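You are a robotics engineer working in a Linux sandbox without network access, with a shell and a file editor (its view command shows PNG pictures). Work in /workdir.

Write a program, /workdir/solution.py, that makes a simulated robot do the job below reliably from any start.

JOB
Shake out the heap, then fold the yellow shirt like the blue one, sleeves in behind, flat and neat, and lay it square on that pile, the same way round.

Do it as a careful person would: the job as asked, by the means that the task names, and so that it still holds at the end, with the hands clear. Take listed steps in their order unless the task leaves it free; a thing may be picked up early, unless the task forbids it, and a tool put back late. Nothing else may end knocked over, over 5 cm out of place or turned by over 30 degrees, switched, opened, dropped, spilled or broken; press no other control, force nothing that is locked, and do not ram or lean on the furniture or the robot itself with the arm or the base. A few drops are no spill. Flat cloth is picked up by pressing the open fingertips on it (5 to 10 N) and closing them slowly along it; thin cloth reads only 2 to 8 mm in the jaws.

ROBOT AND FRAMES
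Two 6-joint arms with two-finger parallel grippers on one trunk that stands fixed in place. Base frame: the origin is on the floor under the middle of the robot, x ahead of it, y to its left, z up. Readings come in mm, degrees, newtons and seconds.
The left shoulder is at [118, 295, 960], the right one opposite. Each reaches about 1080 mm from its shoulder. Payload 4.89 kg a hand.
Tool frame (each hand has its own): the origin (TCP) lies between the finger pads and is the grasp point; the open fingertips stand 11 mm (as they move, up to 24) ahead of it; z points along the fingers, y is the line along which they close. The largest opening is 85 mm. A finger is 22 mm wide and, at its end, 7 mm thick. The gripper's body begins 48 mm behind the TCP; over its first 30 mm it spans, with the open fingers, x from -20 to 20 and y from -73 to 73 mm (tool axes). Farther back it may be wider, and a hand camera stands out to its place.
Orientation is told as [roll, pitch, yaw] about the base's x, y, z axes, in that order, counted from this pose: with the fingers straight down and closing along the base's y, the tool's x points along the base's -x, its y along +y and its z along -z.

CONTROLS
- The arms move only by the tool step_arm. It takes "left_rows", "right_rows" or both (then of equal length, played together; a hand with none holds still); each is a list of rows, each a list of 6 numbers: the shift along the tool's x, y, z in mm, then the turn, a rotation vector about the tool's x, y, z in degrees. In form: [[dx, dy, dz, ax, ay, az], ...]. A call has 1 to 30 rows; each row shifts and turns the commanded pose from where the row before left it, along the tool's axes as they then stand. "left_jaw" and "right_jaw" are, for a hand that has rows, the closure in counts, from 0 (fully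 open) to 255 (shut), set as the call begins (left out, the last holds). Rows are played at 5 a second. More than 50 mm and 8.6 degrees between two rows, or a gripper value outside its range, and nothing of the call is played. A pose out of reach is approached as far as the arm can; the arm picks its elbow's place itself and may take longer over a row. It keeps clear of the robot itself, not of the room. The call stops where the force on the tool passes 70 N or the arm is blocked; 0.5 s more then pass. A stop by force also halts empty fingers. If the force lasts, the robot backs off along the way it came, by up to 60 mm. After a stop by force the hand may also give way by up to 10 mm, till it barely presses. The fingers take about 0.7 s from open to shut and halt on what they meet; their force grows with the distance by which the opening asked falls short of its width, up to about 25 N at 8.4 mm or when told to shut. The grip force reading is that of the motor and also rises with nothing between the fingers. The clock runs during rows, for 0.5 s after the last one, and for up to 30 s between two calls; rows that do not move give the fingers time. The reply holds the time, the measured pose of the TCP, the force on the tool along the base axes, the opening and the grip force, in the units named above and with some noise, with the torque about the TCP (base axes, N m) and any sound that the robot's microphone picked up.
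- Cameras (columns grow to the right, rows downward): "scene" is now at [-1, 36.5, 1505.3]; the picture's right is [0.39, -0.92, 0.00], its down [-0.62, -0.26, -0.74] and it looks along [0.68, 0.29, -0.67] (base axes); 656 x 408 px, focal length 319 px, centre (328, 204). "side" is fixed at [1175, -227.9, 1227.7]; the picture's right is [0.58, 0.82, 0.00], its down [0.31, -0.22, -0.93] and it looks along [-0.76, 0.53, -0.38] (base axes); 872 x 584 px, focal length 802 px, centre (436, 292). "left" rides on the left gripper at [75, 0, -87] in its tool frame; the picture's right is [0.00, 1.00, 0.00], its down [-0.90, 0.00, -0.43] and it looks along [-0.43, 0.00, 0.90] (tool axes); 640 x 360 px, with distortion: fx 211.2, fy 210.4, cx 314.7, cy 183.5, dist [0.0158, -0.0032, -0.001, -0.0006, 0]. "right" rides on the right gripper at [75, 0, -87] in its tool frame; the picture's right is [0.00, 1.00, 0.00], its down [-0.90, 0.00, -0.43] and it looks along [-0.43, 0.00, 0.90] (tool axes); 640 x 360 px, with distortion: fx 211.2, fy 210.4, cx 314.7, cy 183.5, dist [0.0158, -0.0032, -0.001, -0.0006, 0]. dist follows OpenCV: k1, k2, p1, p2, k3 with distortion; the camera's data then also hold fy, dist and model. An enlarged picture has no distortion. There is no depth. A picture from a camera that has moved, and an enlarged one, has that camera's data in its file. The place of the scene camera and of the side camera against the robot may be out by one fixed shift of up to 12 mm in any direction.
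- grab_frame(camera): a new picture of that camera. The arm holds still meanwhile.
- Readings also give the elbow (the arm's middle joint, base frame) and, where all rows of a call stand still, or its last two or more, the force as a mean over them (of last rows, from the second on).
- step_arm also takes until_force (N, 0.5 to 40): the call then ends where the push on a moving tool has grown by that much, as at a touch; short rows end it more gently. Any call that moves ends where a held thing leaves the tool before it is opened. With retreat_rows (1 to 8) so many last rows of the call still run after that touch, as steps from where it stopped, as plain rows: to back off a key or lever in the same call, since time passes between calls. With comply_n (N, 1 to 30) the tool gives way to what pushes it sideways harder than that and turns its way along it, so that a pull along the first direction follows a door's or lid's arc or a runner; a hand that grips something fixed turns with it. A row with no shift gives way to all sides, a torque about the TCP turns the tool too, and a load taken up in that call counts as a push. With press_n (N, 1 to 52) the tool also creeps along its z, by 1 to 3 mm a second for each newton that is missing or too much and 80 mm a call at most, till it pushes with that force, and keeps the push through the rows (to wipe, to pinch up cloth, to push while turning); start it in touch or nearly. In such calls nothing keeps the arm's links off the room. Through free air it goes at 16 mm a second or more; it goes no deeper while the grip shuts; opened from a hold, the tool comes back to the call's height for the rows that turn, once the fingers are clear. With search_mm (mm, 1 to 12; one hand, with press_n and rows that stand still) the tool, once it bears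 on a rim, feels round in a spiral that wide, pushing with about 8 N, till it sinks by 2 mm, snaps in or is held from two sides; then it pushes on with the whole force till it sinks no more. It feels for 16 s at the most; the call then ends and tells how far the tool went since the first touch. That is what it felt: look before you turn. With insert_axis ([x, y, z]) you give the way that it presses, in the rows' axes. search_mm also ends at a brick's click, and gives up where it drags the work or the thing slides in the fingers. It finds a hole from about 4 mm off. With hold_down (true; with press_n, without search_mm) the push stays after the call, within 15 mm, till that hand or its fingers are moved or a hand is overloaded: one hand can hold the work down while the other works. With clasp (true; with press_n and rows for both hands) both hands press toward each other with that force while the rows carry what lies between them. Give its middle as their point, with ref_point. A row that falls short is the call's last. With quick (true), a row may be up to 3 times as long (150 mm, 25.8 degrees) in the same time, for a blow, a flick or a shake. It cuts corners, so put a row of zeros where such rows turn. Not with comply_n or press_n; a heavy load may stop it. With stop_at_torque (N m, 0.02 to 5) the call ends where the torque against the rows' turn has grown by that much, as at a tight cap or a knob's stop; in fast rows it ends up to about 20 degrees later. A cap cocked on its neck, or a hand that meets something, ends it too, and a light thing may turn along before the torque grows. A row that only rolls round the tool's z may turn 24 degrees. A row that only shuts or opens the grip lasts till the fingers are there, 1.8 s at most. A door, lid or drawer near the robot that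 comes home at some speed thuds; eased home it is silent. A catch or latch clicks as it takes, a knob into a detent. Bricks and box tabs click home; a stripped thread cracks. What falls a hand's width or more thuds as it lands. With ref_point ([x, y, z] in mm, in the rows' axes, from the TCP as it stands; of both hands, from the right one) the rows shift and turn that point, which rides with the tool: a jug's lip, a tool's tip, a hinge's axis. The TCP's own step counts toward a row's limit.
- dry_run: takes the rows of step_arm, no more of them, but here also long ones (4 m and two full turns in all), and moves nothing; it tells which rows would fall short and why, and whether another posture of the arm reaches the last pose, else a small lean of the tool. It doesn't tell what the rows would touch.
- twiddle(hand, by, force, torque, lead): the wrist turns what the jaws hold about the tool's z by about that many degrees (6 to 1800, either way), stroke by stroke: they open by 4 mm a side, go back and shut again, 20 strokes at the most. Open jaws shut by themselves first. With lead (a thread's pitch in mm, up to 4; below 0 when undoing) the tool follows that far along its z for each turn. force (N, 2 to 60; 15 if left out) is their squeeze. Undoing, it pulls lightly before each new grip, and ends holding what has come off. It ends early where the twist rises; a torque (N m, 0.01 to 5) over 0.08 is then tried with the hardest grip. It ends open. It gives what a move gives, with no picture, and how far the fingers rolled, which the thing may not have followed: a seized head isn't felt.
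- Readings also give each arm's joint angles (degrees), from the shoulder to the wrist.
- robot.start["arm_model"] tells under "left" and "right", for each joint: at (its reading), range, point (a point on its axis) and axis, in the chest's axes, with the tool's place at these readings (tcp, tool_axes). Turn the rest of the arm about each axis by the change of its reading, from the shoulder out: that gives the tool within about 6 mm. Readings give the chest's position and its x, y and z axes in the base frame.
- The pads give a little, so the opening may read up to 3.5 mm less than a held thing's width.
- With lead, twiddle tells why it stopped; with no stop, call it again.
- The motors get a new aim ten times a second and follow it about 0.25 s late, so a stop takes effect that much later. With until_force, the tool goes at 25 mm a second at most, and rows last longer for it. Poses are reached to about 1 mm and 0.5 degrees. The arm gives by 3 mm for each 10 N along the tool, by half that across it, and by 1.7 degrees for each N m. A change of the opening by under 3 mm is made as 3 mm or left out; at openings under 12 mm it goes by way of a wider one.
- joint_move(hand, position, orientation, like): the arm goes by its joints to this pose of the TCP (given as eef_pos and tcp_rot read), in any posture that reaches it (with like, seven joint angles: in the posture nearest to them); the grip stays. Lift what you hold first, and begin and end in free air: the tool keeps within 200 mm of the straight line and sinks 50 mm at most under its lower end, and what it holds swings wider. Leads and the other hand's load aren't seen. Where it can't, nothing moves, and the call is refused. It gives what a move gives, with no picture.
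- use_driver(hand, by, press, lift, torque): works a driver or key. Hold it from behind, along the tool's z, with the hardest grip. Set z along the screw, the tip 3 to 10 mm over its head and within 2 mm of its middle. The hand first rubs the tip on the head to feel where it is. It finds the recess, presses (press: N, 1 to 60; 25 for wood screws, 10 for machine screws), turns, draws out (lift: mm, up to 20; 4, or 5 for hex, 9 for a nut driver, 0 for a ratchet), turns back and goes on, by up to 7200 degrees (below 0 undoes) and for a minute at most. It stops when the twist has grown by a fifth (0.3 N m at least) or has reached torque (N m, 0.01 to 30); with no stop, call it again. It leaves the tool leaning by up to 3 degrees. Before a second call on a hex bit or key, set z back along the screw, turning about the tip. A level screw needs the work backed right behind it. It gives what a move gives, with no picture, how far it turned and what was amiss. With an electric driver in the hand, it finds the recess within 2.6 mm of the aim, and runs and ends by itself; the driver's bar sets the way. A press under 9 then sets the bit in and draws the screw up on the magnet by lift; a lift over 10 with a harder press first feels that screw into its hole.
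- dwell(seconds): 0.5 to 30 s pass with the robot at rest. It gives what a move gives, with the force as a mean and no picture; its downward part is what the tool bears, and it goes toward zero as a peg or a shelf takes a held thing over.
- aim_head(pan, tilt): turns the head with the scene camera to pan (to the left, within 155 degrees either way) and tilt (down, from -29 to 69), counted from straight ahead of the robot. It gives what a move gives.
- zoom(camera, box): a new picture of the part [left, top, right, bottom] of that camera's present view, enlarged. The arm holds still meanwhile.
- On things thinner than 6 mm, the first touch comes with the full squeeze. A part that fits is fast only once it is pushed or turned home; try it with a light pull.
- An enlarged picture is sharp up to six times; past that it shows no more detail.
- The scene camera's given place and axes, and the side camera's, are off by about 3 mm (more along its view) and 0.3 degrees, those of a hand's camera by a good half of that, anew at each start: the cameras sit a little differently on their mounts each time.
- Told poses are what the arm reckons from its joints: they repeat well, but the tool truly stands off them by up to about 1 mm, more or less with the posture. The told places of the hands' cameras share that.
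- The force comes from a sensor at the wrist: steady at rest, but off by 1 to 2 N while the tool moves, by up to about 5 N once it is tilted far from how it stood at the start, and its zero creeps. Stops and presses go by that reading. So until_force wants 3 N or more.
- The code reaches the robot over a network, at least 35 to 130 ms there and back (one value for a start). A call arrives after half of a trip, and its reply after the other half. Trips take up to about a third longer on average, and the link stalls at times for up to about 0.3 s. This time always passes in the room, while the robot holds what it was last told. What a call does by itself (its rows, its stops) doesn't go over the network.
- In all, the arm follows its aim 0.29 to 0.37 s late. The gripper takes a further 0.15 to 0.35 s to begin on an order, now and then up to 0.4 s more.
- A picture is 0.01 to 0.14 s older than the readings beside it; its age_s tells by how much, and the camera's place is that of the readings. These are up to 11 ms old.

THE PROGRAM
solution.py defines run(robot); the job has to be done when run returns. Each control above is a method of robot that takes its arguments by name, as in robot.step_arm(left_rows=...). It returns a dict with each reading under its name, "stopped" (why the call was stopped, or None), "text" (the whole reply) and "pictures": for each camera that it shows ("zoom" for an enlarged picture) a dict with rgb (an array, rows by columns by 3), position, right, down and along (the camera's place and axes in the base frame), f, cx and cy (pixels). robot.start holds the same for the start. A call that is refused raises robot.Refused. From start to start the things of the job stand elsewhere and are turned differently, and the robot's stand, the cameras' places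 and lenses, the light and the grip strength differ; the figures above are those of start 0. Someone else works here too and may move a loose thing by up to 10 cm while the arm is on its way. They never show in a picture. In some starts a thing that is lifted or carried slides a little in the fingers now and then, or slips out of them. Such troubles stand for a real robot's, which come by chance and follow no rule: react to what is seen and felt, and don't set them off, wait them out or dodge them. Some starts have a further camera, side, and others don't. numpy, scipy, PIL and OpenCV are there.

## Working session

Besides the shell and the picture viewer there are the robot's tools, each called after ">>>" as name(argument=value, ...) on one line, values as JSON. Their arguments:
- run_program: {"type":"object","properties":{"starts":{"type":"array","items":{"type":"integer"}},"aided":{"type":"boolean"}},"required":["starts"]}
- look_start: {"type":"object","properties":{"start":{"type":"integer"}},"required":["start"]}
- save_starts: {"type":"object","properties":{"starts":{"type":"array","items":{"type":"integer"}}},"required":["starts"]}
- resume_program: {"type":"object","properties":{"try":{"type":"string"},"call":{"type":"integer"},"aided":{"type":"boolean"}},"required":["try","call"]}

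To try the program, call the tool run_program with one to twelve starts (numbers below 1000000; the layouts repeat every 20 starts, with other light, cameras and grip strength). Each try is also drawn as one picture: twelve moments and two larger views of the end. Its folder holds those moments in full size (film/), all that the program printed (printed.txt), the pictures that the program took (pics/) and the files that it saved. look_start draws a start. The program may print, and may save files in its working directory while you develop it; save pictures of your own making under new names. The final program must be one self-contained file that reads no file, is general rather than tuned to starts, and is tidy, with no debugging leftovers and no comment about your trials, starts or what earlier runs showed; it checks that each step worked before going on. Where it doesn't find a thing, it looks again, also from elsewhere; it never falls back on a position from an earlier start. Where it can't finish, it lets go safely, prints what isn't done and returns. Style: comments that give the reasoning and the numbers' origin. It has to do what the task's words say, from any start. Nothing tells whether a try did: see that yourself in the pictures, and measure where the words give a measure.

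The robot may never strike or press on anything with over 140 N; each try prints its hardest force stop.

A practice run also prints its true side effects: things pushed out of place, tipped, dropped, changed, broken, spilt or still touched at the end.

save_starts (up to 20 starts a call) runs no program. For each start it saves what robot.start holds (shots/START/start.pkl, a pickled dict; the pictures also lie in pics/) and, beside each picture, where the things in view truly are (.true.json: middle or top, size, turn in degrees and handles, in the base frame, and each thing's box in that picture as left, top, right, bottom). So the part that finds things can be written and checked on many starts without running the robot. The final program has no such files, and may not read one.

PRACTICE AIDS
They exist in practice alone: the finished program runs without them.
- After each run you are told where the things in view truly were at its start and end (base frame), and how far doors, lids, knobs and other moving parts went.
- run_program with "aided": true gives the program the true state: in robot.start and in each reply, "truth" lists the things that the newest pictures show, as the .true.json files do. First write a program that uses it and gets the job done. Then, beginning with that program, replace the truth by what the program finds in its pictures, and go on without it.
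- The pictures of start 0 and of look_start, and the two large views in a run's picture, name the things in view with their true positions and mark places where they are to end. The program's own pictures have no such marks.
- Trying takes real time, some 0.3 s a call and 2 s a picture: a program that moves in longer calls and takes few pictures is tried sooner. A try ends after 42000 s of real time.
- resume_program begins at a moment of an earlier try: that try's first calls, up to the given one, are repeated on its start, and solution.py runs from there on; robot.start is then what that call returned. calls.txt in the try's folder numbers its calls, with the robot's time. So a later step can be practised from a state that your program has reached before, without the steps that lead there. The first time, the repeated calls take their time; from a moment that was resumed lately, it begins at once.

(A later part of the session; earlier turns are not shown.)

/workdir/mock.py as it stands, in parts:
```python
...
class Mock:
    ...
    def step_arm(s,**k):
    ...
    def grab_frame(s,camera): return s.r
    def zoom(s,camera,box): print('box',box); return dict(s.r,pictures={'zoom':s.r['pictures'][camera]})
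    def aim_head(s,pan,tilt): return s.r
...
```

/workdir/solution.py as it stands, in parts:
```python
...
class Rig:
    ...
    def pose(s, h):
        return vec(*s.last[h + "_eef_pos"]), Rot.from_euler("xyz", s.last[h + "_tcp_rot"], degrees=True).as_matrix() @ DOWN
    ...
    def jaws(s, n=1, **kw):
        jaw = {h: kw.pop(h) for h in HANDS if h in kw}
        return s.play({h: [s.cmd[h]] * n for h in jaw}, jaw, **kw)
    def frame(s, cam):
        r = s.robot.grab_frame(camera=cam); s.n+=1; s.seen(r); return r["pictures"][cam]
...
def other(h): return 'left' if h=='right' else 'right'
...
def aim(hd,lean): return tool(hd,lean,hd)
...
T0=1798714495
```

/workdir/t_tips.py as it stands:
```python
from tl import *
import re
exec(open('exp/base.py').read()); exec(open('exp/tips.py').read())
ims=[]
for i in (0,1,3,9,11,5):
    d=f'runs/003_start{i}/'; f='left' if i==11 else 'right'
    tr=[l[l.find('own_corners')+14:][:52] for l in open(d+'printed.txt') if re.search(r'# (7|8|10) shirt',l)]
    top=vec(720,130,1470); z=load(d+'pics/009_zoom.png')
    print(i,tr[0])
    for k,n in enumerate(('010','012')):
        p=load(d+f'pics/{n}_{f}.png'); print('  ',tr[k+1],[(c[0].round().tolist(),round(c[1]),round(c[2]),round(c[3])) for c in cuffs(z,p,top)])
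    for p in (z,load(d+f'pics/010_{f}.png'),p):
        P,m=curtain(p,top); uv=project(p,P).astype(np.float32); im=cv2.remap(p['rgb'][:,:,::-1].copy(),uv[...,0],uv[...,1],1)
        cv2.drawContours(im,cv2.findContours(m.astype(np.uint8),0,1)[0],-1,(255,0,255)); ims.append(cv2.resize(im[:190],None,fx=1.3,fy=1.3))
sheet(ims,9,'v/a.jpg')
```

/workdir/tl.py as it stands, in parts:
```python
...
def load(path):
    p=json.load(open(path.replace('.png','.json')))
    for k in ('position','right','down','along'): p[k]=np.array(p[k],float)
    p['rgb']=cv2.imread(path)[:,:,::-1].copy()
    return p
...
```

View /workdir/v/a.jpg

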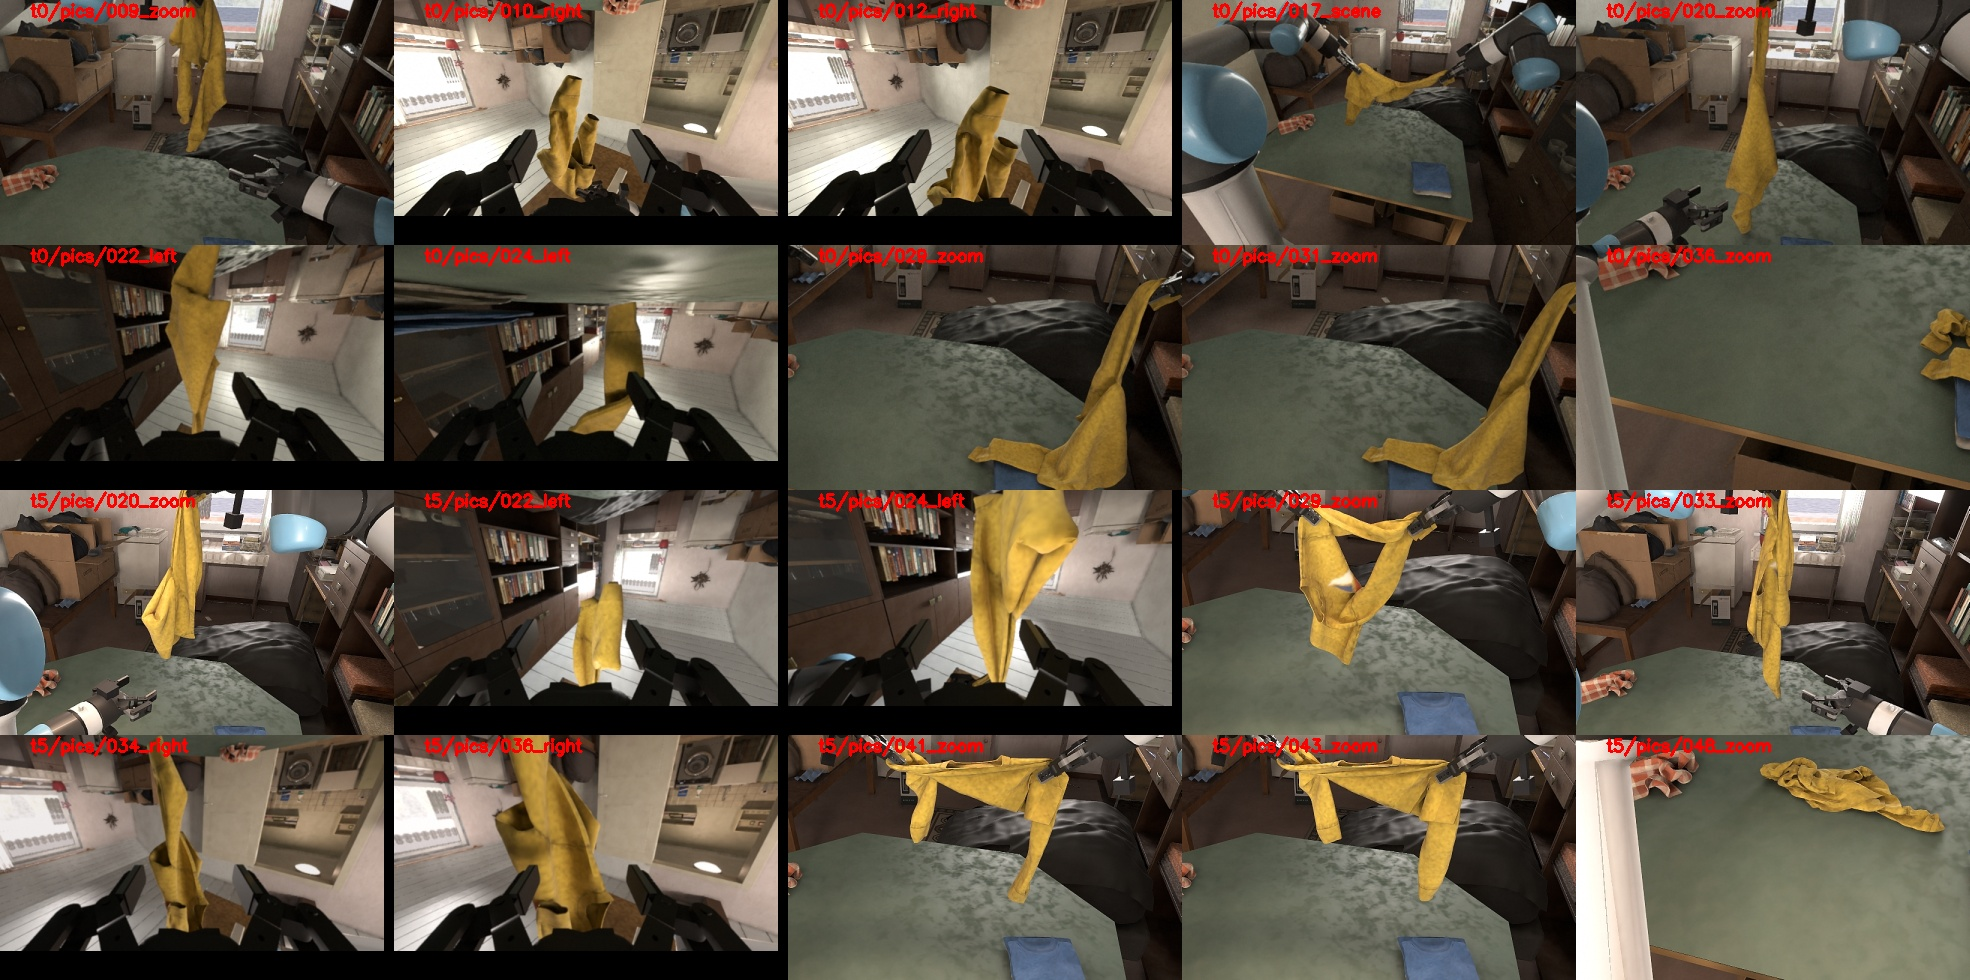

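```bash
cd /workdir && ls runs/003_start1/pics | grep png | tr '\n' ' '; python3 - <<'EOF'
s=open('t_tips.py').read()
s=s.replace("z=load(d+'pics/009_zoom.png')","z=load(sorted(glob.glob(d+'pics/*zoom.png'))[0]); hs=sorted(glob.glob(d+f'pics/*{f}.png'))[1:3]").replace("enumerate(('010','012'))","enumerate(hs)").replace("load(d+f'pics/{n}_{f}.png')","load(n)").replace("load(d+f'pics/010_{f}.png')","load(hs[0])")
open('t_tips.py','w').write(s)
EOF
rm v/a.jpg; python3 t_tips.py
```

```text
000_left.png 000_right.png 000_scene.png 000_side.png 002_scene.png 009_zoom.png 010_right.png 013_right.png 018_scene.png 022_zoom.png 023_left.png 025_left.png 030_zoom.png 032_zoom.png 037_zoom.png 0 [[710.0, 117.0, 1113.0], [675.0, 119.0, 1209.0], [78
   [[703.0, 102.0, 1113.0], [677.0, 126.0, 1208.0], [78 [([734.0, 103.0, 1127.0], 7, 39, 51)]
   [[697.0, 120.0, 1116.0], [681.0, 132.0, 1207.0], [78 [([717.0, 108.0, 1124.0], 6, 39, 48)]
1 [[688.0, 104.0, 1098.0], [691.0, 157.0, 1114.0], [75
   [[684.0, 94.0, 1099.0], [686.0, 150.0, 1114.0], [759 [([697.0, 97.0, 1110.0], 0, 32, 65), ([737.0, 153.0, 1117.0], 10, 37, 82)]
   [[686.0, 107.0, 1099.0], [670.0, 151.0, 1117.0], [75 [([691.0, 100.0, 1108.0], 6, 32, 66), ([716.0, 147.0, 1129.0], 11, 36, 93)]
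3 [[670.0, 157.0, 1055.0], [840.0, 101.0, 1180.0], [76
   [[667.0, 158.0, 1055.0], [833.0, 97.0, 1179.0], [769 [([688.0, 159.0, 1068.0], 4, 32, 43)]
   [[671.0, 150.0, 1053.0], [832.0, 93.0, 1179.0], [768 [([695.0, 156.0, 1067.0], 9, 32, 41)]
9 [[764.0, 71.0, 1078.0], [817.0, 108.0, 1246.0], [719
   [[758.0, 76.0, 1076.0], [823.0, 100.0, 1247.0], [719 [([742.0, 92.0, 1087.0], 13, 46, 45)]
   [[739.0, 87.0, 1075.0], [828.0, 111.0, 1248.0], [721 [([732.0, 95.0, 1086.0], 20, 46, 30)]
11 [[736.0, 113.0, 1088.0], [675.0, 173.0, 1167.0], [75
   [[721.0, 123.0, 1089.0], [673.0, 171.0, 1167.0], [75 [([757.0, 112.0, 1107.0], 6, 28, 31)]
   [[723.0, 132.0, 1089.0], [685.0, 152.0, 1164.0], [75 [([745.0, 119.0, 1118.0], 14, 28, 33)]
5 [[682.0, 103.0, 1107.0], [669.0, 111.0, 1113.0], [78
   [[699.0, 96.0, 1104.0], [689.0, 105.0, 1111.0], [790 [([715.0, 105.0, 1119.0], 14, 73, 63)]
   [[681.0, 92.0, 1107.0], [671.0, 101.0, 1113.0], [786 [([702.0, 107.0, 1119.0], 8, 72, 64)]
```

View /workdir/v/a.jpg

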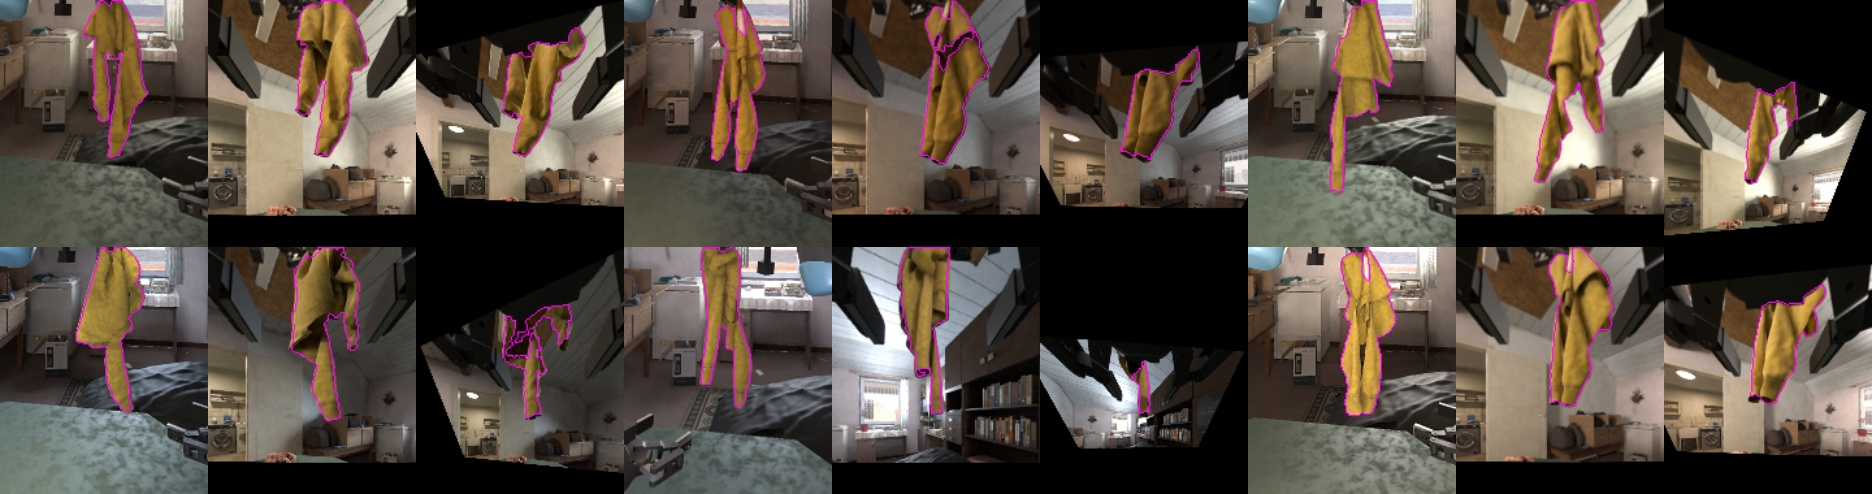

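```bash
cd /workdir && mkdir -p src && cat > src/a_core.py <<'EOF'
import itertools

import cv2
import numpy as np
from scipy import ndimage
from scipy.spatial.transform import Rotation

HANDS = ("left", "right")
SIDE = {"left": 1, "right": -1}
OTHER = {"left": "right", "right": "left"}
UP = np.array([0.0, 0.0, 1.0])
FINGERS_DOWN = np.diag([-1.0, 1.0, -1.0])


class Setback(Exception):
    """A step did not work out; the text says which."""


# ---------------------------------------------------------------- geometry

def vec(*numbers):
    return np.array(numbers, float)


def norm(v):
    return float(np.linalg.norm(v))


def unit(v):
    return np.asarray(v, float) / max(norm(v), 1e-9)


def level(heading):
    """The horizontal unit vector with this heading (degrees from ahead to the left)."""
    return vec(np.cos(np.radians(heading)), np.sin(np.radians(heading)), 0)


def heading_of(v):
    return float(np.degrees(np.arctan2(v[1], v[0])))


def at_height(point, z):
    return vec(point[0], point[1], z)


def turn(axis, degrees):
    return Rotation.from_rotvec(unit(axis) * degrees, degrees=True).as_matrix()


def turn_between(first, second):
    """The rotation vector, in degrees and in the first's axes, from one to the other."""
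    return Rotation.from_matrix(first.T @ second).as_rotvec(degrees=True)


def leaning(heading, lean):
    """Tool axes with the fingertips swung by `lean` from straight down toward `heading`.
    The jaws close level and across that heading; the camera is on the side away from it."""
    return turn(level(heading - 90), lean) @ turn(UP, heading) @ FINGERS_DOWN


def between(first, second, share):
    """The pose that share of the way from the first pose to the second."""
    swing = Rotation.from_rotvec(share * turn_between(first[1], second[1]), degrees=True)
    return first[0] + share * (second[0] - first[0]), first[1] @ swing.as_matrix()


def tip_length(opening):
    """How far the fingertips stand ahead of the TCP: they swing on an arc from 11 mm
    (open, 85 mm) to 24 mm (shut)."""
    return 24.0 - 13.0 * (opening / 85.0) ** 2


class Posture:
    """An arm's elbow-up posture for a tool pose. The lengths are those of arm_model."""

    def __init__(self, hand, pose):
        point, axes = pose
        base = vec(60, 420 * SIDE[hand], 960)
        flange = point - 242 * axes[:, 2]
        radius = max(norm((flange - base)[:2]), 135)
        heading = heading_of(flange - base) + SIDE[hand] * np.degrees(np.arcsin(134 / radius))
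        out, across = level(heading), level(heading + 90)
        link = unit(np.cross(axes[:, 2], across))
        wrist = flange - 100 * link
        forearm_end = wrist + 127 * SIDE[hand] * across
        ahead, above = (wrist - base) @ out, wrist[2] - base[2]
        self.stretch = np.hypot(ahead, above)
        cosine = (425 ** 2 + self.stretch ** 2 - 392 ** 2) / (2 * 425 * self.stretch)
        rise = np.arctan2(above, ahead) + np.arccos(np.clip(cosine, -1, 1))
        elbow = base + 425 * (np.cos(rise) * out + np.sin(rise) * UP)
        self.sideways = abs(np.degrees(np.arcsin(axes[:, 2] @ across)))
        self.roll = np.degrees(np.arctan2(link @ axes[:, 1], -link @ axes[:, 0]))
        # Balls (middle, radius) that cover the arm from the knuckles to the elbow.
        balls = [(point + axes @ vec(0, 45, -62), 26), (point + axes @ vec(0, -45, -62), 26),
                 (point + axes @ vec(72, 0, -100), 30), (point - 125 * axes[:, 2], 42),
                 (point - 185 * axes[:, 2], 42), (flange, 58), (wrist, 58)]
        balls += [(forearm_end + share * (elbow - forearm_end), 58) for share in (0, .2, .4, .6)]
        self.middles = np.array([ball[0] for ball in balls])
        self.radii = np.array([ball[1] for ball in balls])

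    def reachable(self, stretch=806):
        """Short of the straight arm (817 mm), the folded one, the wrist's singular
        posture (90 degrees) and the end of its roll (175 degrees)."""
        return 200 < self.stretch < stretch and self.sideways < 72 and abs(self.roll) < 170

    def lowest(self):
        return float(np.min(self.middles[:, 2] - self.radii))

    def gap_to(self, other):
        apart = np.linalg.norm(self.middles[:, None] - other.middles[None], axis=2)
        return float(np.min(apart - self.radii[:, None] - other.radii[None]))


# ---------------------------------------------------------------- moving

class Rig:
    """The robot, moved by poses (point, tool axes) in the base frame."""

    def __init__(self, robot):
        self.robot = robot
        self.reading = robot.start
        self.aim = {hand: self.measured(hand) for hand in HANDS}
        self.floor = None  # no part of an arm behind the fingers may go under this height

    def measured(self, hand):
        swing = Rotation.from_euler("xyz", self.reading[hand + "_tcp_rot"], degrees=True)
        return vec(*self.reading[hand + "_eef_pos"]), swing.as_matrix() @ FINGERS_DOWN

    def opening(self, hand):
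        return self.reading[hand + "_gripper_width"]

    def holds(self, hand):
        """Shut on nothing the jaws read 0; one layer of cloth is about a millimetre."""
        return 0.6 < self.opening(hand) < 45

    def play(self, tracks, jaws=None, **options):
        """Play a list of poses for each hand, one pose a row. `jaws` gives openings in mm.
        Tells whether the hands got to the end."""
        for hand, track in tracks.items():
            if self.floor and any(Posture(hand, pose).lowest() < self.floor for pose in track):
                raise Setback(f"the {hand} arm would have met the table")
        count = max(len(track) for track in tracks.values())
        for first in range(0, count, 30):
            order = dict(options)
            for hand, track in tracks.items():
                rows = []
                for index in range(first, min(first + 30, count)):
                    point, axes = self.aim[hand]
                    self.aim[hand] = goal = track[min(index, len(track) - 1)]
                    rows.append([*(axes.T @ (goal[0] - point)).tolist(),
                                 *turn_between(axes, goal[1]).tolist()])
                order[hand + "_rows"] = rows
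                if jaws and hand in jaws:
                    order[hand + "_jaw"] = int(round(255 * (1 - jaws[hand] / 85)))
            self.reading = self.robot.step_arm(**order)
            arrived = not self.reading["stopped"]
            for hand in tracks:
                # Within what the arm lags and gives, the aim is still the commanded pose.
                point, axes = self.measured(hand)
                miss = norm(point - self.aim[hand][0])
                twist = norm(turn_between(axes, self.aim[hand][1]))
                moved = miss > 5 or self.reading["stopped"] or "press_n" in options
                self.aim[hand] = (point if moved else self.aim[hand][0],
                                  axes if twist > 1.5 else self.aim[hand][1])
                arrived = arrived and miss < 20 and twist < 8
            if not arrived:
                return False
        return True

    def move(self, ways, speed=240, jaws=None, smooth=1, rest=0, **options):
        """Move the hands in step through their lists of poses, at up to `speed` mm/s.
        `smooth` averages the progress over so many rows: over one period of its swing,
        that leaves hanging cloth at rest. `rest` rows stand still at the end."""
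        quick = speed > 245
        legs = max(len(way) for way in ways.values())
        ways = {hand: [self.aim[hand], *way] + [way[-1]] * (legs - len(way))
                for hand, way in ways.items()}
        rows = [max(max(norm(way[leg + 1][0] - way[leg][0]) * 5 / speed,
                        norm(turn_between(way[leg][1], way[leg + 1][1])) / (20 if quick else 8.3),
                        1e-3) for way in ways.values()) for leg in range(legs)]
        marks = np.concatenate([[0], np.cumsum(rows)])
        count = int(np.ceil(marks[-1]))
        steps = np.convolve(np.full(count, marks[-1] / count), np.full(smooth, 1 / smooth))
        progress = np.interp(np.cumsum(np.append(steps, [0] * rest)), marks, np.arange(legs + 1))
        leg_of = np.minimum(progress.astype(int), legs - 1)
        tracks = {hand: [between(way[leg], way[leg + 1], done - leg)
                         for leg, done in zip(leg_of, progress)] for hand, way in ways.items()}
        if quick:
            options["quick"] = True
        return self.play(tracks, jaws, **options)

    def grip(self, jaws, rows=1, **options):
        """Set the openings with the hands at rest."""
        self.play({hand: [self.aim[hand]] * rows for hand in jaws}, jaws, **options)

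    def shifted(self, hand, shift):
        return self.aim[hand][0] + shift, self.aim[hand][1]

    def backed(self, hand, distance):
        return self.shifted(hand, -distance * self.aim[hand][1][:, 2])

    def picture(self, camera):
        return View(self.robot.grab_frame(camera=camera)["pictures"][camera])

    def turn_head(self, pan, tilt):
        self.robot.aim_head(pan=float(pan), tilt=float(tilt))
        self.overview = self.picture("scene")
        return self.overview

    def close_up(self, points):
        """An enlarged picture from the head that takes in all these points."""
        pixels = self.overview.pixels(np.array(points))
        size = vec(*self.overview.rgb.shape[1::-1])
        low, high = np.clip(pixels.min(0), 0, size - 40), np.clip(pixels.max(0), 40, size)
        box = [int(number) for number in (*low, *high)]
        return View(self.robot.zoom(camera="scene", box=box)["pictures"]["zoom"])


EOF
cat > src/b_see.py <<'EOF'
# ---------------------------------------------------------------- seeing

class View:
    """A picture with its camera."""

    def __init__(self, picture):
        self.data = picture
        self.rgb = np.ascontiguousarray(picture["rgb"])
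        self.eye = vec(*picture["position"])

    def pixels(self, points):
        data, rays = self.data, points - self.eye
        depth = np.maximum(rays @ vec(*data["along"]), 1e-3)
        x, y = rays @ vec(*data["right"]) / depth, rays @ vec(*data["down"]) / depth
        if data.get("dist") is not None:
            k1, k2, p1, p2, k3 = data["dist"]
            x, y = np.clip(x, -2, 2), np.clip(y, -2, 2)  # the model holds in the picture only
            r2 = x * x + y * y
            gain = 1 + r2 * (k1 + r2 * (k2 + r2 * k3))
            x, y = (x * gain + 2 * p1 * x * y + p2 * (r2 + 2 * x * x),
                    y * gain + 2 * p2 * x * y + p1 * (r2 + 2 * y * y))
        return np.stack([data["f"] * x + data["cx"],
                         data.get("fy", data["f"]) * y + data["cy"]], axis=-1)

    def colours(self, grid):
        """The picture as it falls on a grid of points: RGB from 0 to 1, black outside it."""
        where = np.clip(self.pixels(grid), -9, 9999).astype(np.float32)
        smooth = cv2.GaussianBlur(self.rgb.astype(np.float32) / 255, (0, 0), 0.7)
        return cv2.remap(smooth, where[..., 0], where[..., 1], cv2.INTER_LINEAR)


def coloured(rgb, hues, saturation):
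    hue, strength, value = cv2.split(cv2.cvtColor(rgb, cv2.COLOR_RGB2HSV))
    return ((hue - hues[0]) % 360 < hues[1] - hues[0]) & (strength > saturation) & (value > 0.07)


def yellow(rgb):
    """The shirt's hue is 36 to 46 degrees, up to 60 where overexposed; wood lies under 33."""
    return coloured(rgb, (33, 62), 0.47)


def blue(rgb):
    return coloured(rgb, (195, 250), 0.22)


def red(rgb):
    return coloured(rgb, (-15, 20), 0.5)


def disc(diameter):
    size = int(diameter) | 1
    return cv2.getStructuringElement(cv2.MORPH_ELLIPSE, (size, size))


def opened(mask, diameter):
    return cv2.morphologyEx(mask.astype(np.uint8), cv2.MORPH_OPEN, disc(diameter)) > 0


def largest(mask):
    """The largest patch of a mask with its holes filled."""
    labels, count = ndimage.label(mask)
    if not count:
        return mask
    return ndimage.binary_fill_holes(labels == 1 + np.argmax(np.bincount(labels.ravel())[1:]))


def plane(origin, down, right, rows, columns):
    """A grid of points: origin + row * down + column * right."""
    return origin + rows[:, None, None] * down + columns[None, :, None] * right


def hanging_ends(view, top):
    """The lower ends of the cloth that hangs from `top`, as seen on the upright plane
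    through it: for each the middle of its last 30 mm, and its width."""
    step, band = 3.0, 10
    grid = plane(top, -UP, level(heading_of(top - view.eye) - 90),
                 np.arange(0, 840, step), np.arange(-240, 240, step))
    labels, _ = ndimage.label(opened(yellow(view.colours(grid)), 3))
    mask = (labels > 0) & (np.bincount(labels.ravel())[labels] * step ** 2 > 1500)
    bottom = np.where(mask.any(0), len(mask) - 1 - np.argmax(mask[::-1], axis=0), -1)
    bottom[[0, -1]] = -1
    unused, ends = bottom.copy(), []
    while unused.max() > 30 and len(ends) < 4:
        first = last = int(np.argmax(unused))
        row = bottom[first]
        while row - band <= bottom[first - 1] <= row:
            first -= 1
        while row - band <= bottom[last + 1] <= row:
            last += 1
        unused[max(first - 3, 0):last + 4] = -1
        if max(bottom[first - 1], bottom[last + 1]) < row and last - first >= 3:
            window = np.s_[row - band:row + 1, first:last + 1]
            ends.append((grid[window][mask[window]].mean(0), (last - first + 1) * step))
    return ends


def crossing(first_view, first_point, second_view, second_point):
    """Where the second view's ray passes closest to the first's, and how far apart they are."""
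    one, two = first_point - first_view.eye, second_point - second_view.eye
    s, t = np.linalg.lstsq(np.c_[one, -two], second_view.eye - first_view.eye, rcond=None)[0]
    point = second_view.eye + t * two
    return point, norm(first_view.eye + s * one - point)


def lowest_end(head_view, hand_view, top):
    """The lowest hanging end that both cameras agree on, and its width for the hand."""
    found = []
    for (seen, _), (felt, width) in itertools.product(hanging_ends(head_view, top),
                                                      hanging_ends(hand_view, top)):
        point, gap = crossing(head_view, seen, hand_view, felt)
        if gap < 35 and norm((point - top)[:2]) < 170:
            scale = norm(point - hand_view.eye) / norm(felt - hand_view.eye)
            found.append((point[2] + gap, point, width * scale))
    return min(found, key=lambda end: end[0])[1:] if found else (None, None)


EOF
cat > src/dev.py <<'EOF'


# ======== development wrapper
import time as _time, traceback as _tb
_LOG=[None]
def log(*a):
    if _LOG[0] is None: _LOG[0]=open('log.txt','a')
    print(*[np.round(x,1).tolist() if isinstance(x,np.ndarray) else (round(float(x),2) if isinstance(x,(float,np.floating)) else x) for x in a],file=_LOG[0],flush=True)
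class _Late(BaseException): pass
class _Spy:
    def __init__(s,r): s._r=r; s.start=r.start; s.Refused=r.Refused; s.n=0; s.t0=_time.time(); s.shirt=None
    def __getattr__(s,name):
        f=getattr(s._r,name)
        def call(**k):
            if LIMIT<_time.time()-T0<86400: raise _Late()
            r=f(**k); s.n+=1
            o={a:b for a,b in k.items() if not a.endswith('rows')}
            hs=[h for h in HANDS if h+'_rows' in k]
            log(f"#{s.n} {name} {len(k[hs[0]+'_rows']) if hs else ''} {o} t={r.get('clock')} real={_time.time()-s.t0:.0f}",*[f"| {h[0]} {r[h+'_eef_pos']} {r[h+'_tcp_rot']} F{r[h+'_ft_force']} w{r[h+'_gripper_width']}" for h in hs], ('STOP '+r['stopped'][:110]) if r.get('stopped') else '')
            extra=[l for l in r.get('text','').split('\n') if l.split(':')[0] not in r and l!=r.get('stopped')]
            if extra and hs: log('    TEXT',' / '.join(extra)[:300])
            for t in r.get('truth') or []:
                if t['name']=='yellow shirt' and r.get('pictures'): s.shirt=t; log('    truth',{a:t[a] for a in t if a not in('name','box')})
                if t['name']=='folded blue shirt' and r.get('pictures'): s.pile=t
            return r
        return call
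_run=run
def run(robot):
    try: _run(_Spy(robot))
    except _Late: print('cut by wall limit')
    except Exception: log(_tb.format_exc()); print(_tb.format_exc()[-400:])
EOF
cat > exp/e3.py <<'EOF'
HANG = vec(700, 80, 1590)
HOLD = {"left": leaning(-25, 75), "right": leaning(40, 85)}
TAKE = {"left": leaning(-22, 72), "right": leaning(55, 72)}
PARK = {"left": (vec(470, 720, 1080), leaning(0, 0)), "right": (vec(470, -200, 1050), leaning(30, 0))}
TABLE = 730.0

def look_pose(hand, z):
    return at_height(HANG, z) - 165 * TAKE[hand][:, 2], TAKE[hand]

def table_grid(z, step=2.0):
    return plane(vec(1200, 950, z), vec(-1,0,0), vec(0,-1,0), np.arange(0, 900, step), np.arange(0, 1400, step))

class Job:
    def __init__(s, robot):
        s.rig = Rig(robot); s.rig.floor = TABLE + 5
    def survey(s):
        rig=s.rig
        rig.move({h:[PARK[h]] for h in HANDS}, 500)
        v=rig.turn_head(18, 38)
        g=table_grid(TABLE,4); rgb=v.colours(g)
        green=largest(opened(coloured(rgb,(62,190),.06),3)); 
        cols=(np.abs(g[0,:,1]-200)<250); s.edge=float(np.median([g[np.nonzero(green[:,c])[0].max(),c,0] for c in np.nonzero(cols)[0] if green[:,c].any()]))
        g=table_grid(TABLE+48,4); m=blue(v.colours(g))&(g[...,1]<300)&(g[...,0]<950)&(g[...,1]>-320); P=g[largest(opened(m,9))]
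        s.pile=P.mean(0); s.pile_left=P[:,1].max(); log('edge',s.edge,'pile',s.pile,s.pile_left)
    def lift_heap(s, attempt):
        rig=s.rig; v=rig.picture('scene'); g=table_grid(TABLE+35,4); m=largest(opened(yellow(v.colours(g)),5))
        d=ndimage.distance_transform_edt(m); P=g[d>=min(d.max()*.8,35)]
        c=P[np.argmin(P@level(20+100*attempt)*(1 if attempt else 0)+np.linalg.norm(P-P.mean(0),axis=1)*.5)]
        h='left' if c[1]>-20 else 'right'; f=OTHER[h]; R=leaning(-20*SIDE[h],0)
        rig.move({h:[(at_height(c,TABLE+190),R),(at_height(c,TABLE+85),R)]},500,{h:42})
        rig.move({h:[(at_height(c,TABLE+15),R)]},25,until_force=3)
        rig.grip({h:0})
        if not rig.holds(h):
            rig.move({h:[rig.shifted(h,150*UP),PARK[h]]},500,{h:85}); return None
        rig.move({h:[(at_height(c,TABLE+330),leaning(-20*SIDE[h],20)),(HANG,HOLD[h])],f:[between(rig.aim[f],look_pose(f,1200),.3),look_pose(f,1200)]},500,{f:85},smooth=5)
        return h
    def take_lowest(s,h):
        rig=s.rig; f=OTHER[h]; R=TAKE[f]
        for k in range(4):
            if not rig.holds(h): return None
            hv=rig.close_up([HANG+vec(0,y,z) for y in(-170,170) for z in(-150,-850)])
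            tip,w=lowest_end(hv,rig.picture(f),HANG); log('TIP',tip,w)
            ends=hanging_ends(hv,HANG)
            if not ends: return None
            if tip is None or tip[2]>ends[0][0][2]+110:
                rig.move({f:[look_pose(f,max(ends[0][0][2],TABLE+150))]},500); continue
            tip[2]=max(tip[2]+10,TABLE+135)
            if w>58: tip=tip+R[:,1]*38*(1 if k%2==0 else -1)
            rig.move({f:[(tip-75*R[:,2],R),(tip+4*R[:,2],R)]},240)
            rig.grip({f:0})
            if rig.holds(f): return norm(rig.aim[h][0]-rig.aim[f][0])
            rig.move({f:[rig.backed(f,75),look_pose(f,tip[2])]},240,{f:85},rest=3)
    def hand_over(s,h,L):
        rig=s.rig; f=OTHER[h]; top=vec(700,200,1330); d=min(.8*L,300)
        low=top+d*vec(0,SIDE[h]*.95,-.3); a=between(rig.aim[f],(top,HOLD[f]),.5)
        Rh=leaning(-50*SIDE[h],45)
        rig.move({f:[a,(top,HOLD[f])],h:[(a[0]+d*vec(0,SIDE[h]*.8,.6),between(rig.aim[h],(low,Rh),.5)[1]),(low,Rh)]},450)
        rig.move({h:[rig.shifted(h,vec(-10,10*SIDE[h],10))]},25,{h:85})
        away=rig.backed(h,90)
        rig.move({f:[rig.shifted(f,40*UP),(at_height(HANG,1400),HOLD[f]),(HANG,HOLD[f])],h:[away,between(away,look_pose(h,890),.4),look_pose(h,890)]},400,smooth=3)
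    def cuffs(s,x,y,z,span,lean=45):
        out={}
        for h in HANDS:
            p=vec(x,y+SIDE[h]*span/2,z)
            for l in range(lean,90,5):
                out[h]=(p,leaning(-35 if h=='left' else 50,l))
                if Posture(h,out[h]).reachable(790): break
        return out
    def path(s,*stations,**k):
        st=[s.cuffs(*a) for a in stations]
        return s.rig.move({h:[a[h] for a in st] for h in HANDS},**k)
    def put_down(s):
        rig=s.rig; s.path((s.edge+200,300,1250,300),(s.edge+200,300,800,300),speed=450); rig.grip({h:85 for h in HANDS}); s.park()
    def park(s):
        rig=s.rig; rig.move({h:[(rig.backed(h,60)[0]+60*UP,rig.aim[h][1]),PARK[h]] for h in HANDS},650)
    def both_cuffs(s):
        rig=s.rig
        for attempt in range(3):
            h=s.lift_heap(attempt)
            if not h: continue
            for k in range(3):
                L=s.take_lowest(h); log('L',L)
                if L is None: break
                if L>640: return L
                if k<2: s.hand_over(h,L); h=OTHER[h]
            s.put_down()
        raise Setback('no cuffs')
    def front_view(s,x,y,z):
        v=s.rig.close_up([vec(x,y+a,z+b) for a in(-380,380) for b in(40,-480)])
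        g=plane(vec(x,y,z),-UP,vec(0,-1,0),np.arange(0,480,2.),np.arange(-250,250,2.)); rgb=v.colours(g)
        m=largest(opened(yellow(rgb),3)); r=(red(rgb)&m).sum()*4; log('area',m.sum()*4,'red',r); return r>300
    def lay(s,L,var):
        rig=s.rig; x,y,z=680,200,1240
        hi=max(HANDS,key=lambda h:rig.aim[h][0][2]); mid=(rig.aim['left'][0]+rig.aim['right'][0])/2; end=s.cuffs(x,y,z,L)
        rig.move({h:[(mid+(vec(x,y,z)-mid)*t+(1 if h==hi else -1)*.48*L*vec(0,SIDE[hi]*np.sin(t*np.pi/2),np.cos(t*np.pi/2)),between(rig.aim[h],end[h],t)[1]) for t in(.25,.5,.75)]+[end[h]] for h in HANDS},400)
        s.front_view(x,y,z)
        seq=[(0,-110),(-50,-220),(-50,-220),(30,0),(30,0),(30,0),(0,-110),(-50,-220),(-50,-220),(0,0)]+[(0,0)]*4
        st=[s.cuffs(x,y,z+a,L+b) for a,b in seq]; rig.play({h:[a[h] for a in st] for h in HANDS},quick=True)
        front=s.front_view(x,y,z)
        y0=s.y0=max(s.pile_left+300,280); E=s.edge; sp=(240,400)[var%2]
        if front:
            s.axis=180; xe=E+50
            s.path((E+420,y0,1190,L,60),speed=300,smooth=5)
            s.path((E+400,y0,1100,L,55),(xe+40,y0,790,L),(xe,y0,790,L),speed=sp)
        else:
            s.axis=0; xe=E+380
            if var//2%2: s.path((E-70,y0,1190,L),(E-70,y0,900,L),(E+60,y0,840,L),(xe,y0,830,L),speed=sp,smooth=3)
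            else:
                s.path((E+10,y0,1190,L),speed=300,smooth=5)
                s.path((E+30,y0,1100,L),(xe-40,y0,810,L),(xe,y0,800,L),speed=sp)
        s.top()
        s.path((xe-110*np.cos(np.radians(s.axis)),y0,790,L-110),speed=200)
        rig.grip({h:60 for h in HANDS}); s.park()
    def top(s):
        v=s.rig.close_up([vec(s.edge+a,s.y0+b,TABLE) for a in(-20,480) for b in(-330,330)])
        g=table_grid(TABLE+6); return g,largest(opened(yellow(v.colours(g)),3))
    def tip_pose(s,p,hd,lean,w):
        R=leaning(hd,lean); return p-tip_length(w)*R[:,2]+UP*11*abs(R[2,0]),R
    def plan(s,points,closing):
        best=None
        for order in (points,points[::-1]):
            opts={}
            for h,pts in zip(HANDS,order):
                opts[h]=[]
                for hd in(closing+90,closing-90):
                    for lean in(0,10,-10,20,-20,30,-30,40,-40):
                        po=[Posture(h,s.tip_pose(p,hd,lean,0)) for p in pts]
                        if all(q.reachable(800) and abs(q.roll)<150 and q.lowest()>TABLE+8 for q in po): opts[h].append((abs(lean)+abs(po[0].roll)*.05,hd,lean,po,pts))
            for a in opts['left']:
                for b in opts['right']:
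                    if (best is None or a[0]+b[0]<best[0]) and min(p.gap_to(q) for p,q in zip(a[3],b[3]))>25: best=(a[0]+b[0],dict(left=a,right=b))
        if best is None: raise Setback('no plan')
        return best[1]
    def fold(s,paths,closing,w,force):
        rig=s.rig; pl=s.plan([[p[0]+60*UP]+p for p in paths],closing); log('plan',{h:pl[h][1:3] for h in HANDS})
        P=lambda h,p,w:s.tip_pose(p,pl[h][1],pl[h][2],w)
        rig.move({h:[P(h,pl[h][4][0],w),P(h,pl[h][4][1]+12*UP,w)] for h in HANDS},550,{h:w for h in HANDS},smooth=2)
        rig.grip({h:w for h in HANDS},rows=3,press_n=force)
        rig.grip({h:0 for h in HANDS},rows=3,press_n=force)
        rig.picture('left'); s.top()
        rig.move({h:[P(h,p,0) for p in pl[h][4][2:]] for h in HANDS},150)
        rig.picture('left'); s.top()
        rig.grip({h:30 for h in HANDS}); s.park()
    def body(s):
        g,m=s.top(); core=opened(m,70); P=g[core][:,:2].astype(np.float32)
        (cx,cy),(a,b),ang=cv2.minAreaRect(P); ang=s.axis+(ang-s.axis+45)%90-45
        u,v=level(ang),level(ang+90); c=vec(cx,cy,TABLE); Q=g[m]-c; U,V=Q@u,Q@v
        hem=np.percentile(U[abs(V)<80],.5); topu=np.percentile(U[abs(V)<90],99.5)
        low=(U<hem+60)&(abs(V)<170); l,r=np.percentile(V[low],[99,1]); log('body',c,ang,'len',topu-hem,'w',l-r,'area',m.sum()*4)
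        return c+hem*u+v*(l+r)/2,u,v,topu-hem,l-r,g[m]

def run(robot):
    j=Job(robot); var=int(abs(robot.start['left_eef_pos'][0])*10); log('var',var%2,var//2%2,var//4%3)
    j.survey(); L=j.both_cuffs(); j.lay(L,var)
    o,u,v,Ln,W,pts=j.body(); print('laid',j.axis,round(Ln),round(W))
    if not(280<Ln<450 and 190<W<340): return
    sg=1 if v[1]<0 else -1; v=v*sg; mode=var//4%3
    w=(40,60,40)[mode]; inset=(12,20,14)[mode]; closing=heading_of(u if mode==2 else v)
    paths=[]
    for a in (28,Ln-65):
        r=W/2-inset-82; c=o+a*u+82*v
        paths.append([c+r*v]+[c+(r+8)*np.cos(t)*v+UP*(10+.8*r*np.sin(t)) for t in np.radians([45,90,135,175])])
    j.fold(paths,closing,w,6); j.top()
EOF
cat > mk.sh <<'EOF'
#!/bin/bash
# usage: mk.sh LIMIT_SECONDS files...
L=$1; shift
( cat "$@" /workdir/src/dev.py; echo "T0=$(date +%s); LIMIT=$L" ) > /workdir/solution.py
EOF
./mk.sh 6000 src/a_core.py src/b_see.py exp/e3.py
cat > t3.py <<'EOF'
import os,sys; from mock import *; import solution as S
from solution import *
S.log=lambda *a: print(*[np.round(x) if isinstance(x,np.ndarray) else x for x in a]) if a[0] in('edge','plan') else None
Mock.zoom=lambda s,camera,box: dict(s.r,pictures={'zoom':s.r['pictures'][camera]})
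for i in (0,9,11):
  for front in (0,1):
    for var in (0,3):
        m=Mock(i); j=Job(m); j.survey(); j.edge={0:515,9:525,11:365}[i]; j.pile_left={0:50,9:90,11:-60}[i]
        h=j.lift_heap(0)
        for z in (1200,885):
            S.lowest_end=lambda *a:(vec(690,70,z),40); S.hanging_ends=lambda *a:[(vec(690,70,z),40)]
            L=j.take_lowest(h)
            if z>1000: j.hand_over(h,L); h=OTHER[h]
        j.front_view=lambda *a:front
        j.lay(L,var); u=level(j.axis); o=vec(j.edge+(400 if front else 30),j.y0,730); v=vec(0,-1,0)
        paths=[]
        for a in (28,300):
            r=35; c=o+a*u+82*v
            paths.append([c+r*v]+[c+(r+8)*np.cos(t)*v+UP*(10+.8*r*np.sin(t)) for t in np.radians([45,90,135,175])])
        j.fold(paths,90 if var else 0,40,6); print(i,front,var,m.r['clock'])
EOF
python3 t3.py 2>&1 | uniq | cut -c1-150
```

```text
edge 524.0 pile [659. -56. 778.] 38.0
plan {'left': (-90, 0), 'right': (90, 0)}
0 0 0 44.2
edge 524.0 pile [659. -56. 778.] 38.0
plan {'left': (0, 0), 'right': (0, 0)}
0 0 3 42.6
edge 524.0 pile [659. -56. 778.] 38.0
plan {'left': (-90, 0), 'right': (90, 10)}
0 1 0 44.6
edge 524.0 pile [659. -56. 778.] 38.0
plan {'left': (0, 0), 'right': (0, 10)}
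0 1 3 43.800000000000004
edge 532.0 pile [ 810. -129.  778.] -90.0
plan {'left': (-90, 0), 'right': (90, 10)}
9 0 0 44.6
edge 532.0 pile [ 810. -129.  778.] -90.0
plan {'left': (0, 0), 'right': (0, 10)}
9 0 3 43.00000000000001
edge 532.0 pile [ 810. -129.  778.] -90.0
plan {'left': (-90, 0), 'right': (90, 20)}
9 1 0 44.6
edge 532.0 pile [ 810. -129.  778.] -90.0
plan {'left': (0, 0), 'right': (0, 20)}
9 1 3 43.800000000000004
edge 376.0 pile [ 534. -170.  778.] -70.0
plan {'left': (-90, 0), 'right': (90, 0)}
11 0 0 44.199999999999996
edge 376.0 pile [ 534. -170.  778.] -70.0
!!!! REACH right [369. -68. 866.] {'D': 175, 'phi': 16, 'Wz': 894, 'w2': 60, 'w3': -18, 'a': 57}
plan {'left': (0, 0), 'right': (0, 0)}
11 0 3 42.599999999999994
edge 376.0 pile [ 534. -170.  778.] -70.0
plan {'left': (-90, 0), 'right': (90, 0)}
11 1 0 43.599999999999994
edge 376.0 pile [ 534. -170.  778.] -70.0
plan {'left': (0, 0), 'right': (0, 0)}
11 1 3 42.8
```

```bash
cd /workdir && sed -i 's/if var\/\/2%2: s.path/if var\/\/2%2 and E>420: s.path/' exp/e3.py && ./mk.sh 6600 src/a_core.py src/b_see.py exp/e3.py
```

```text
(no output)
```

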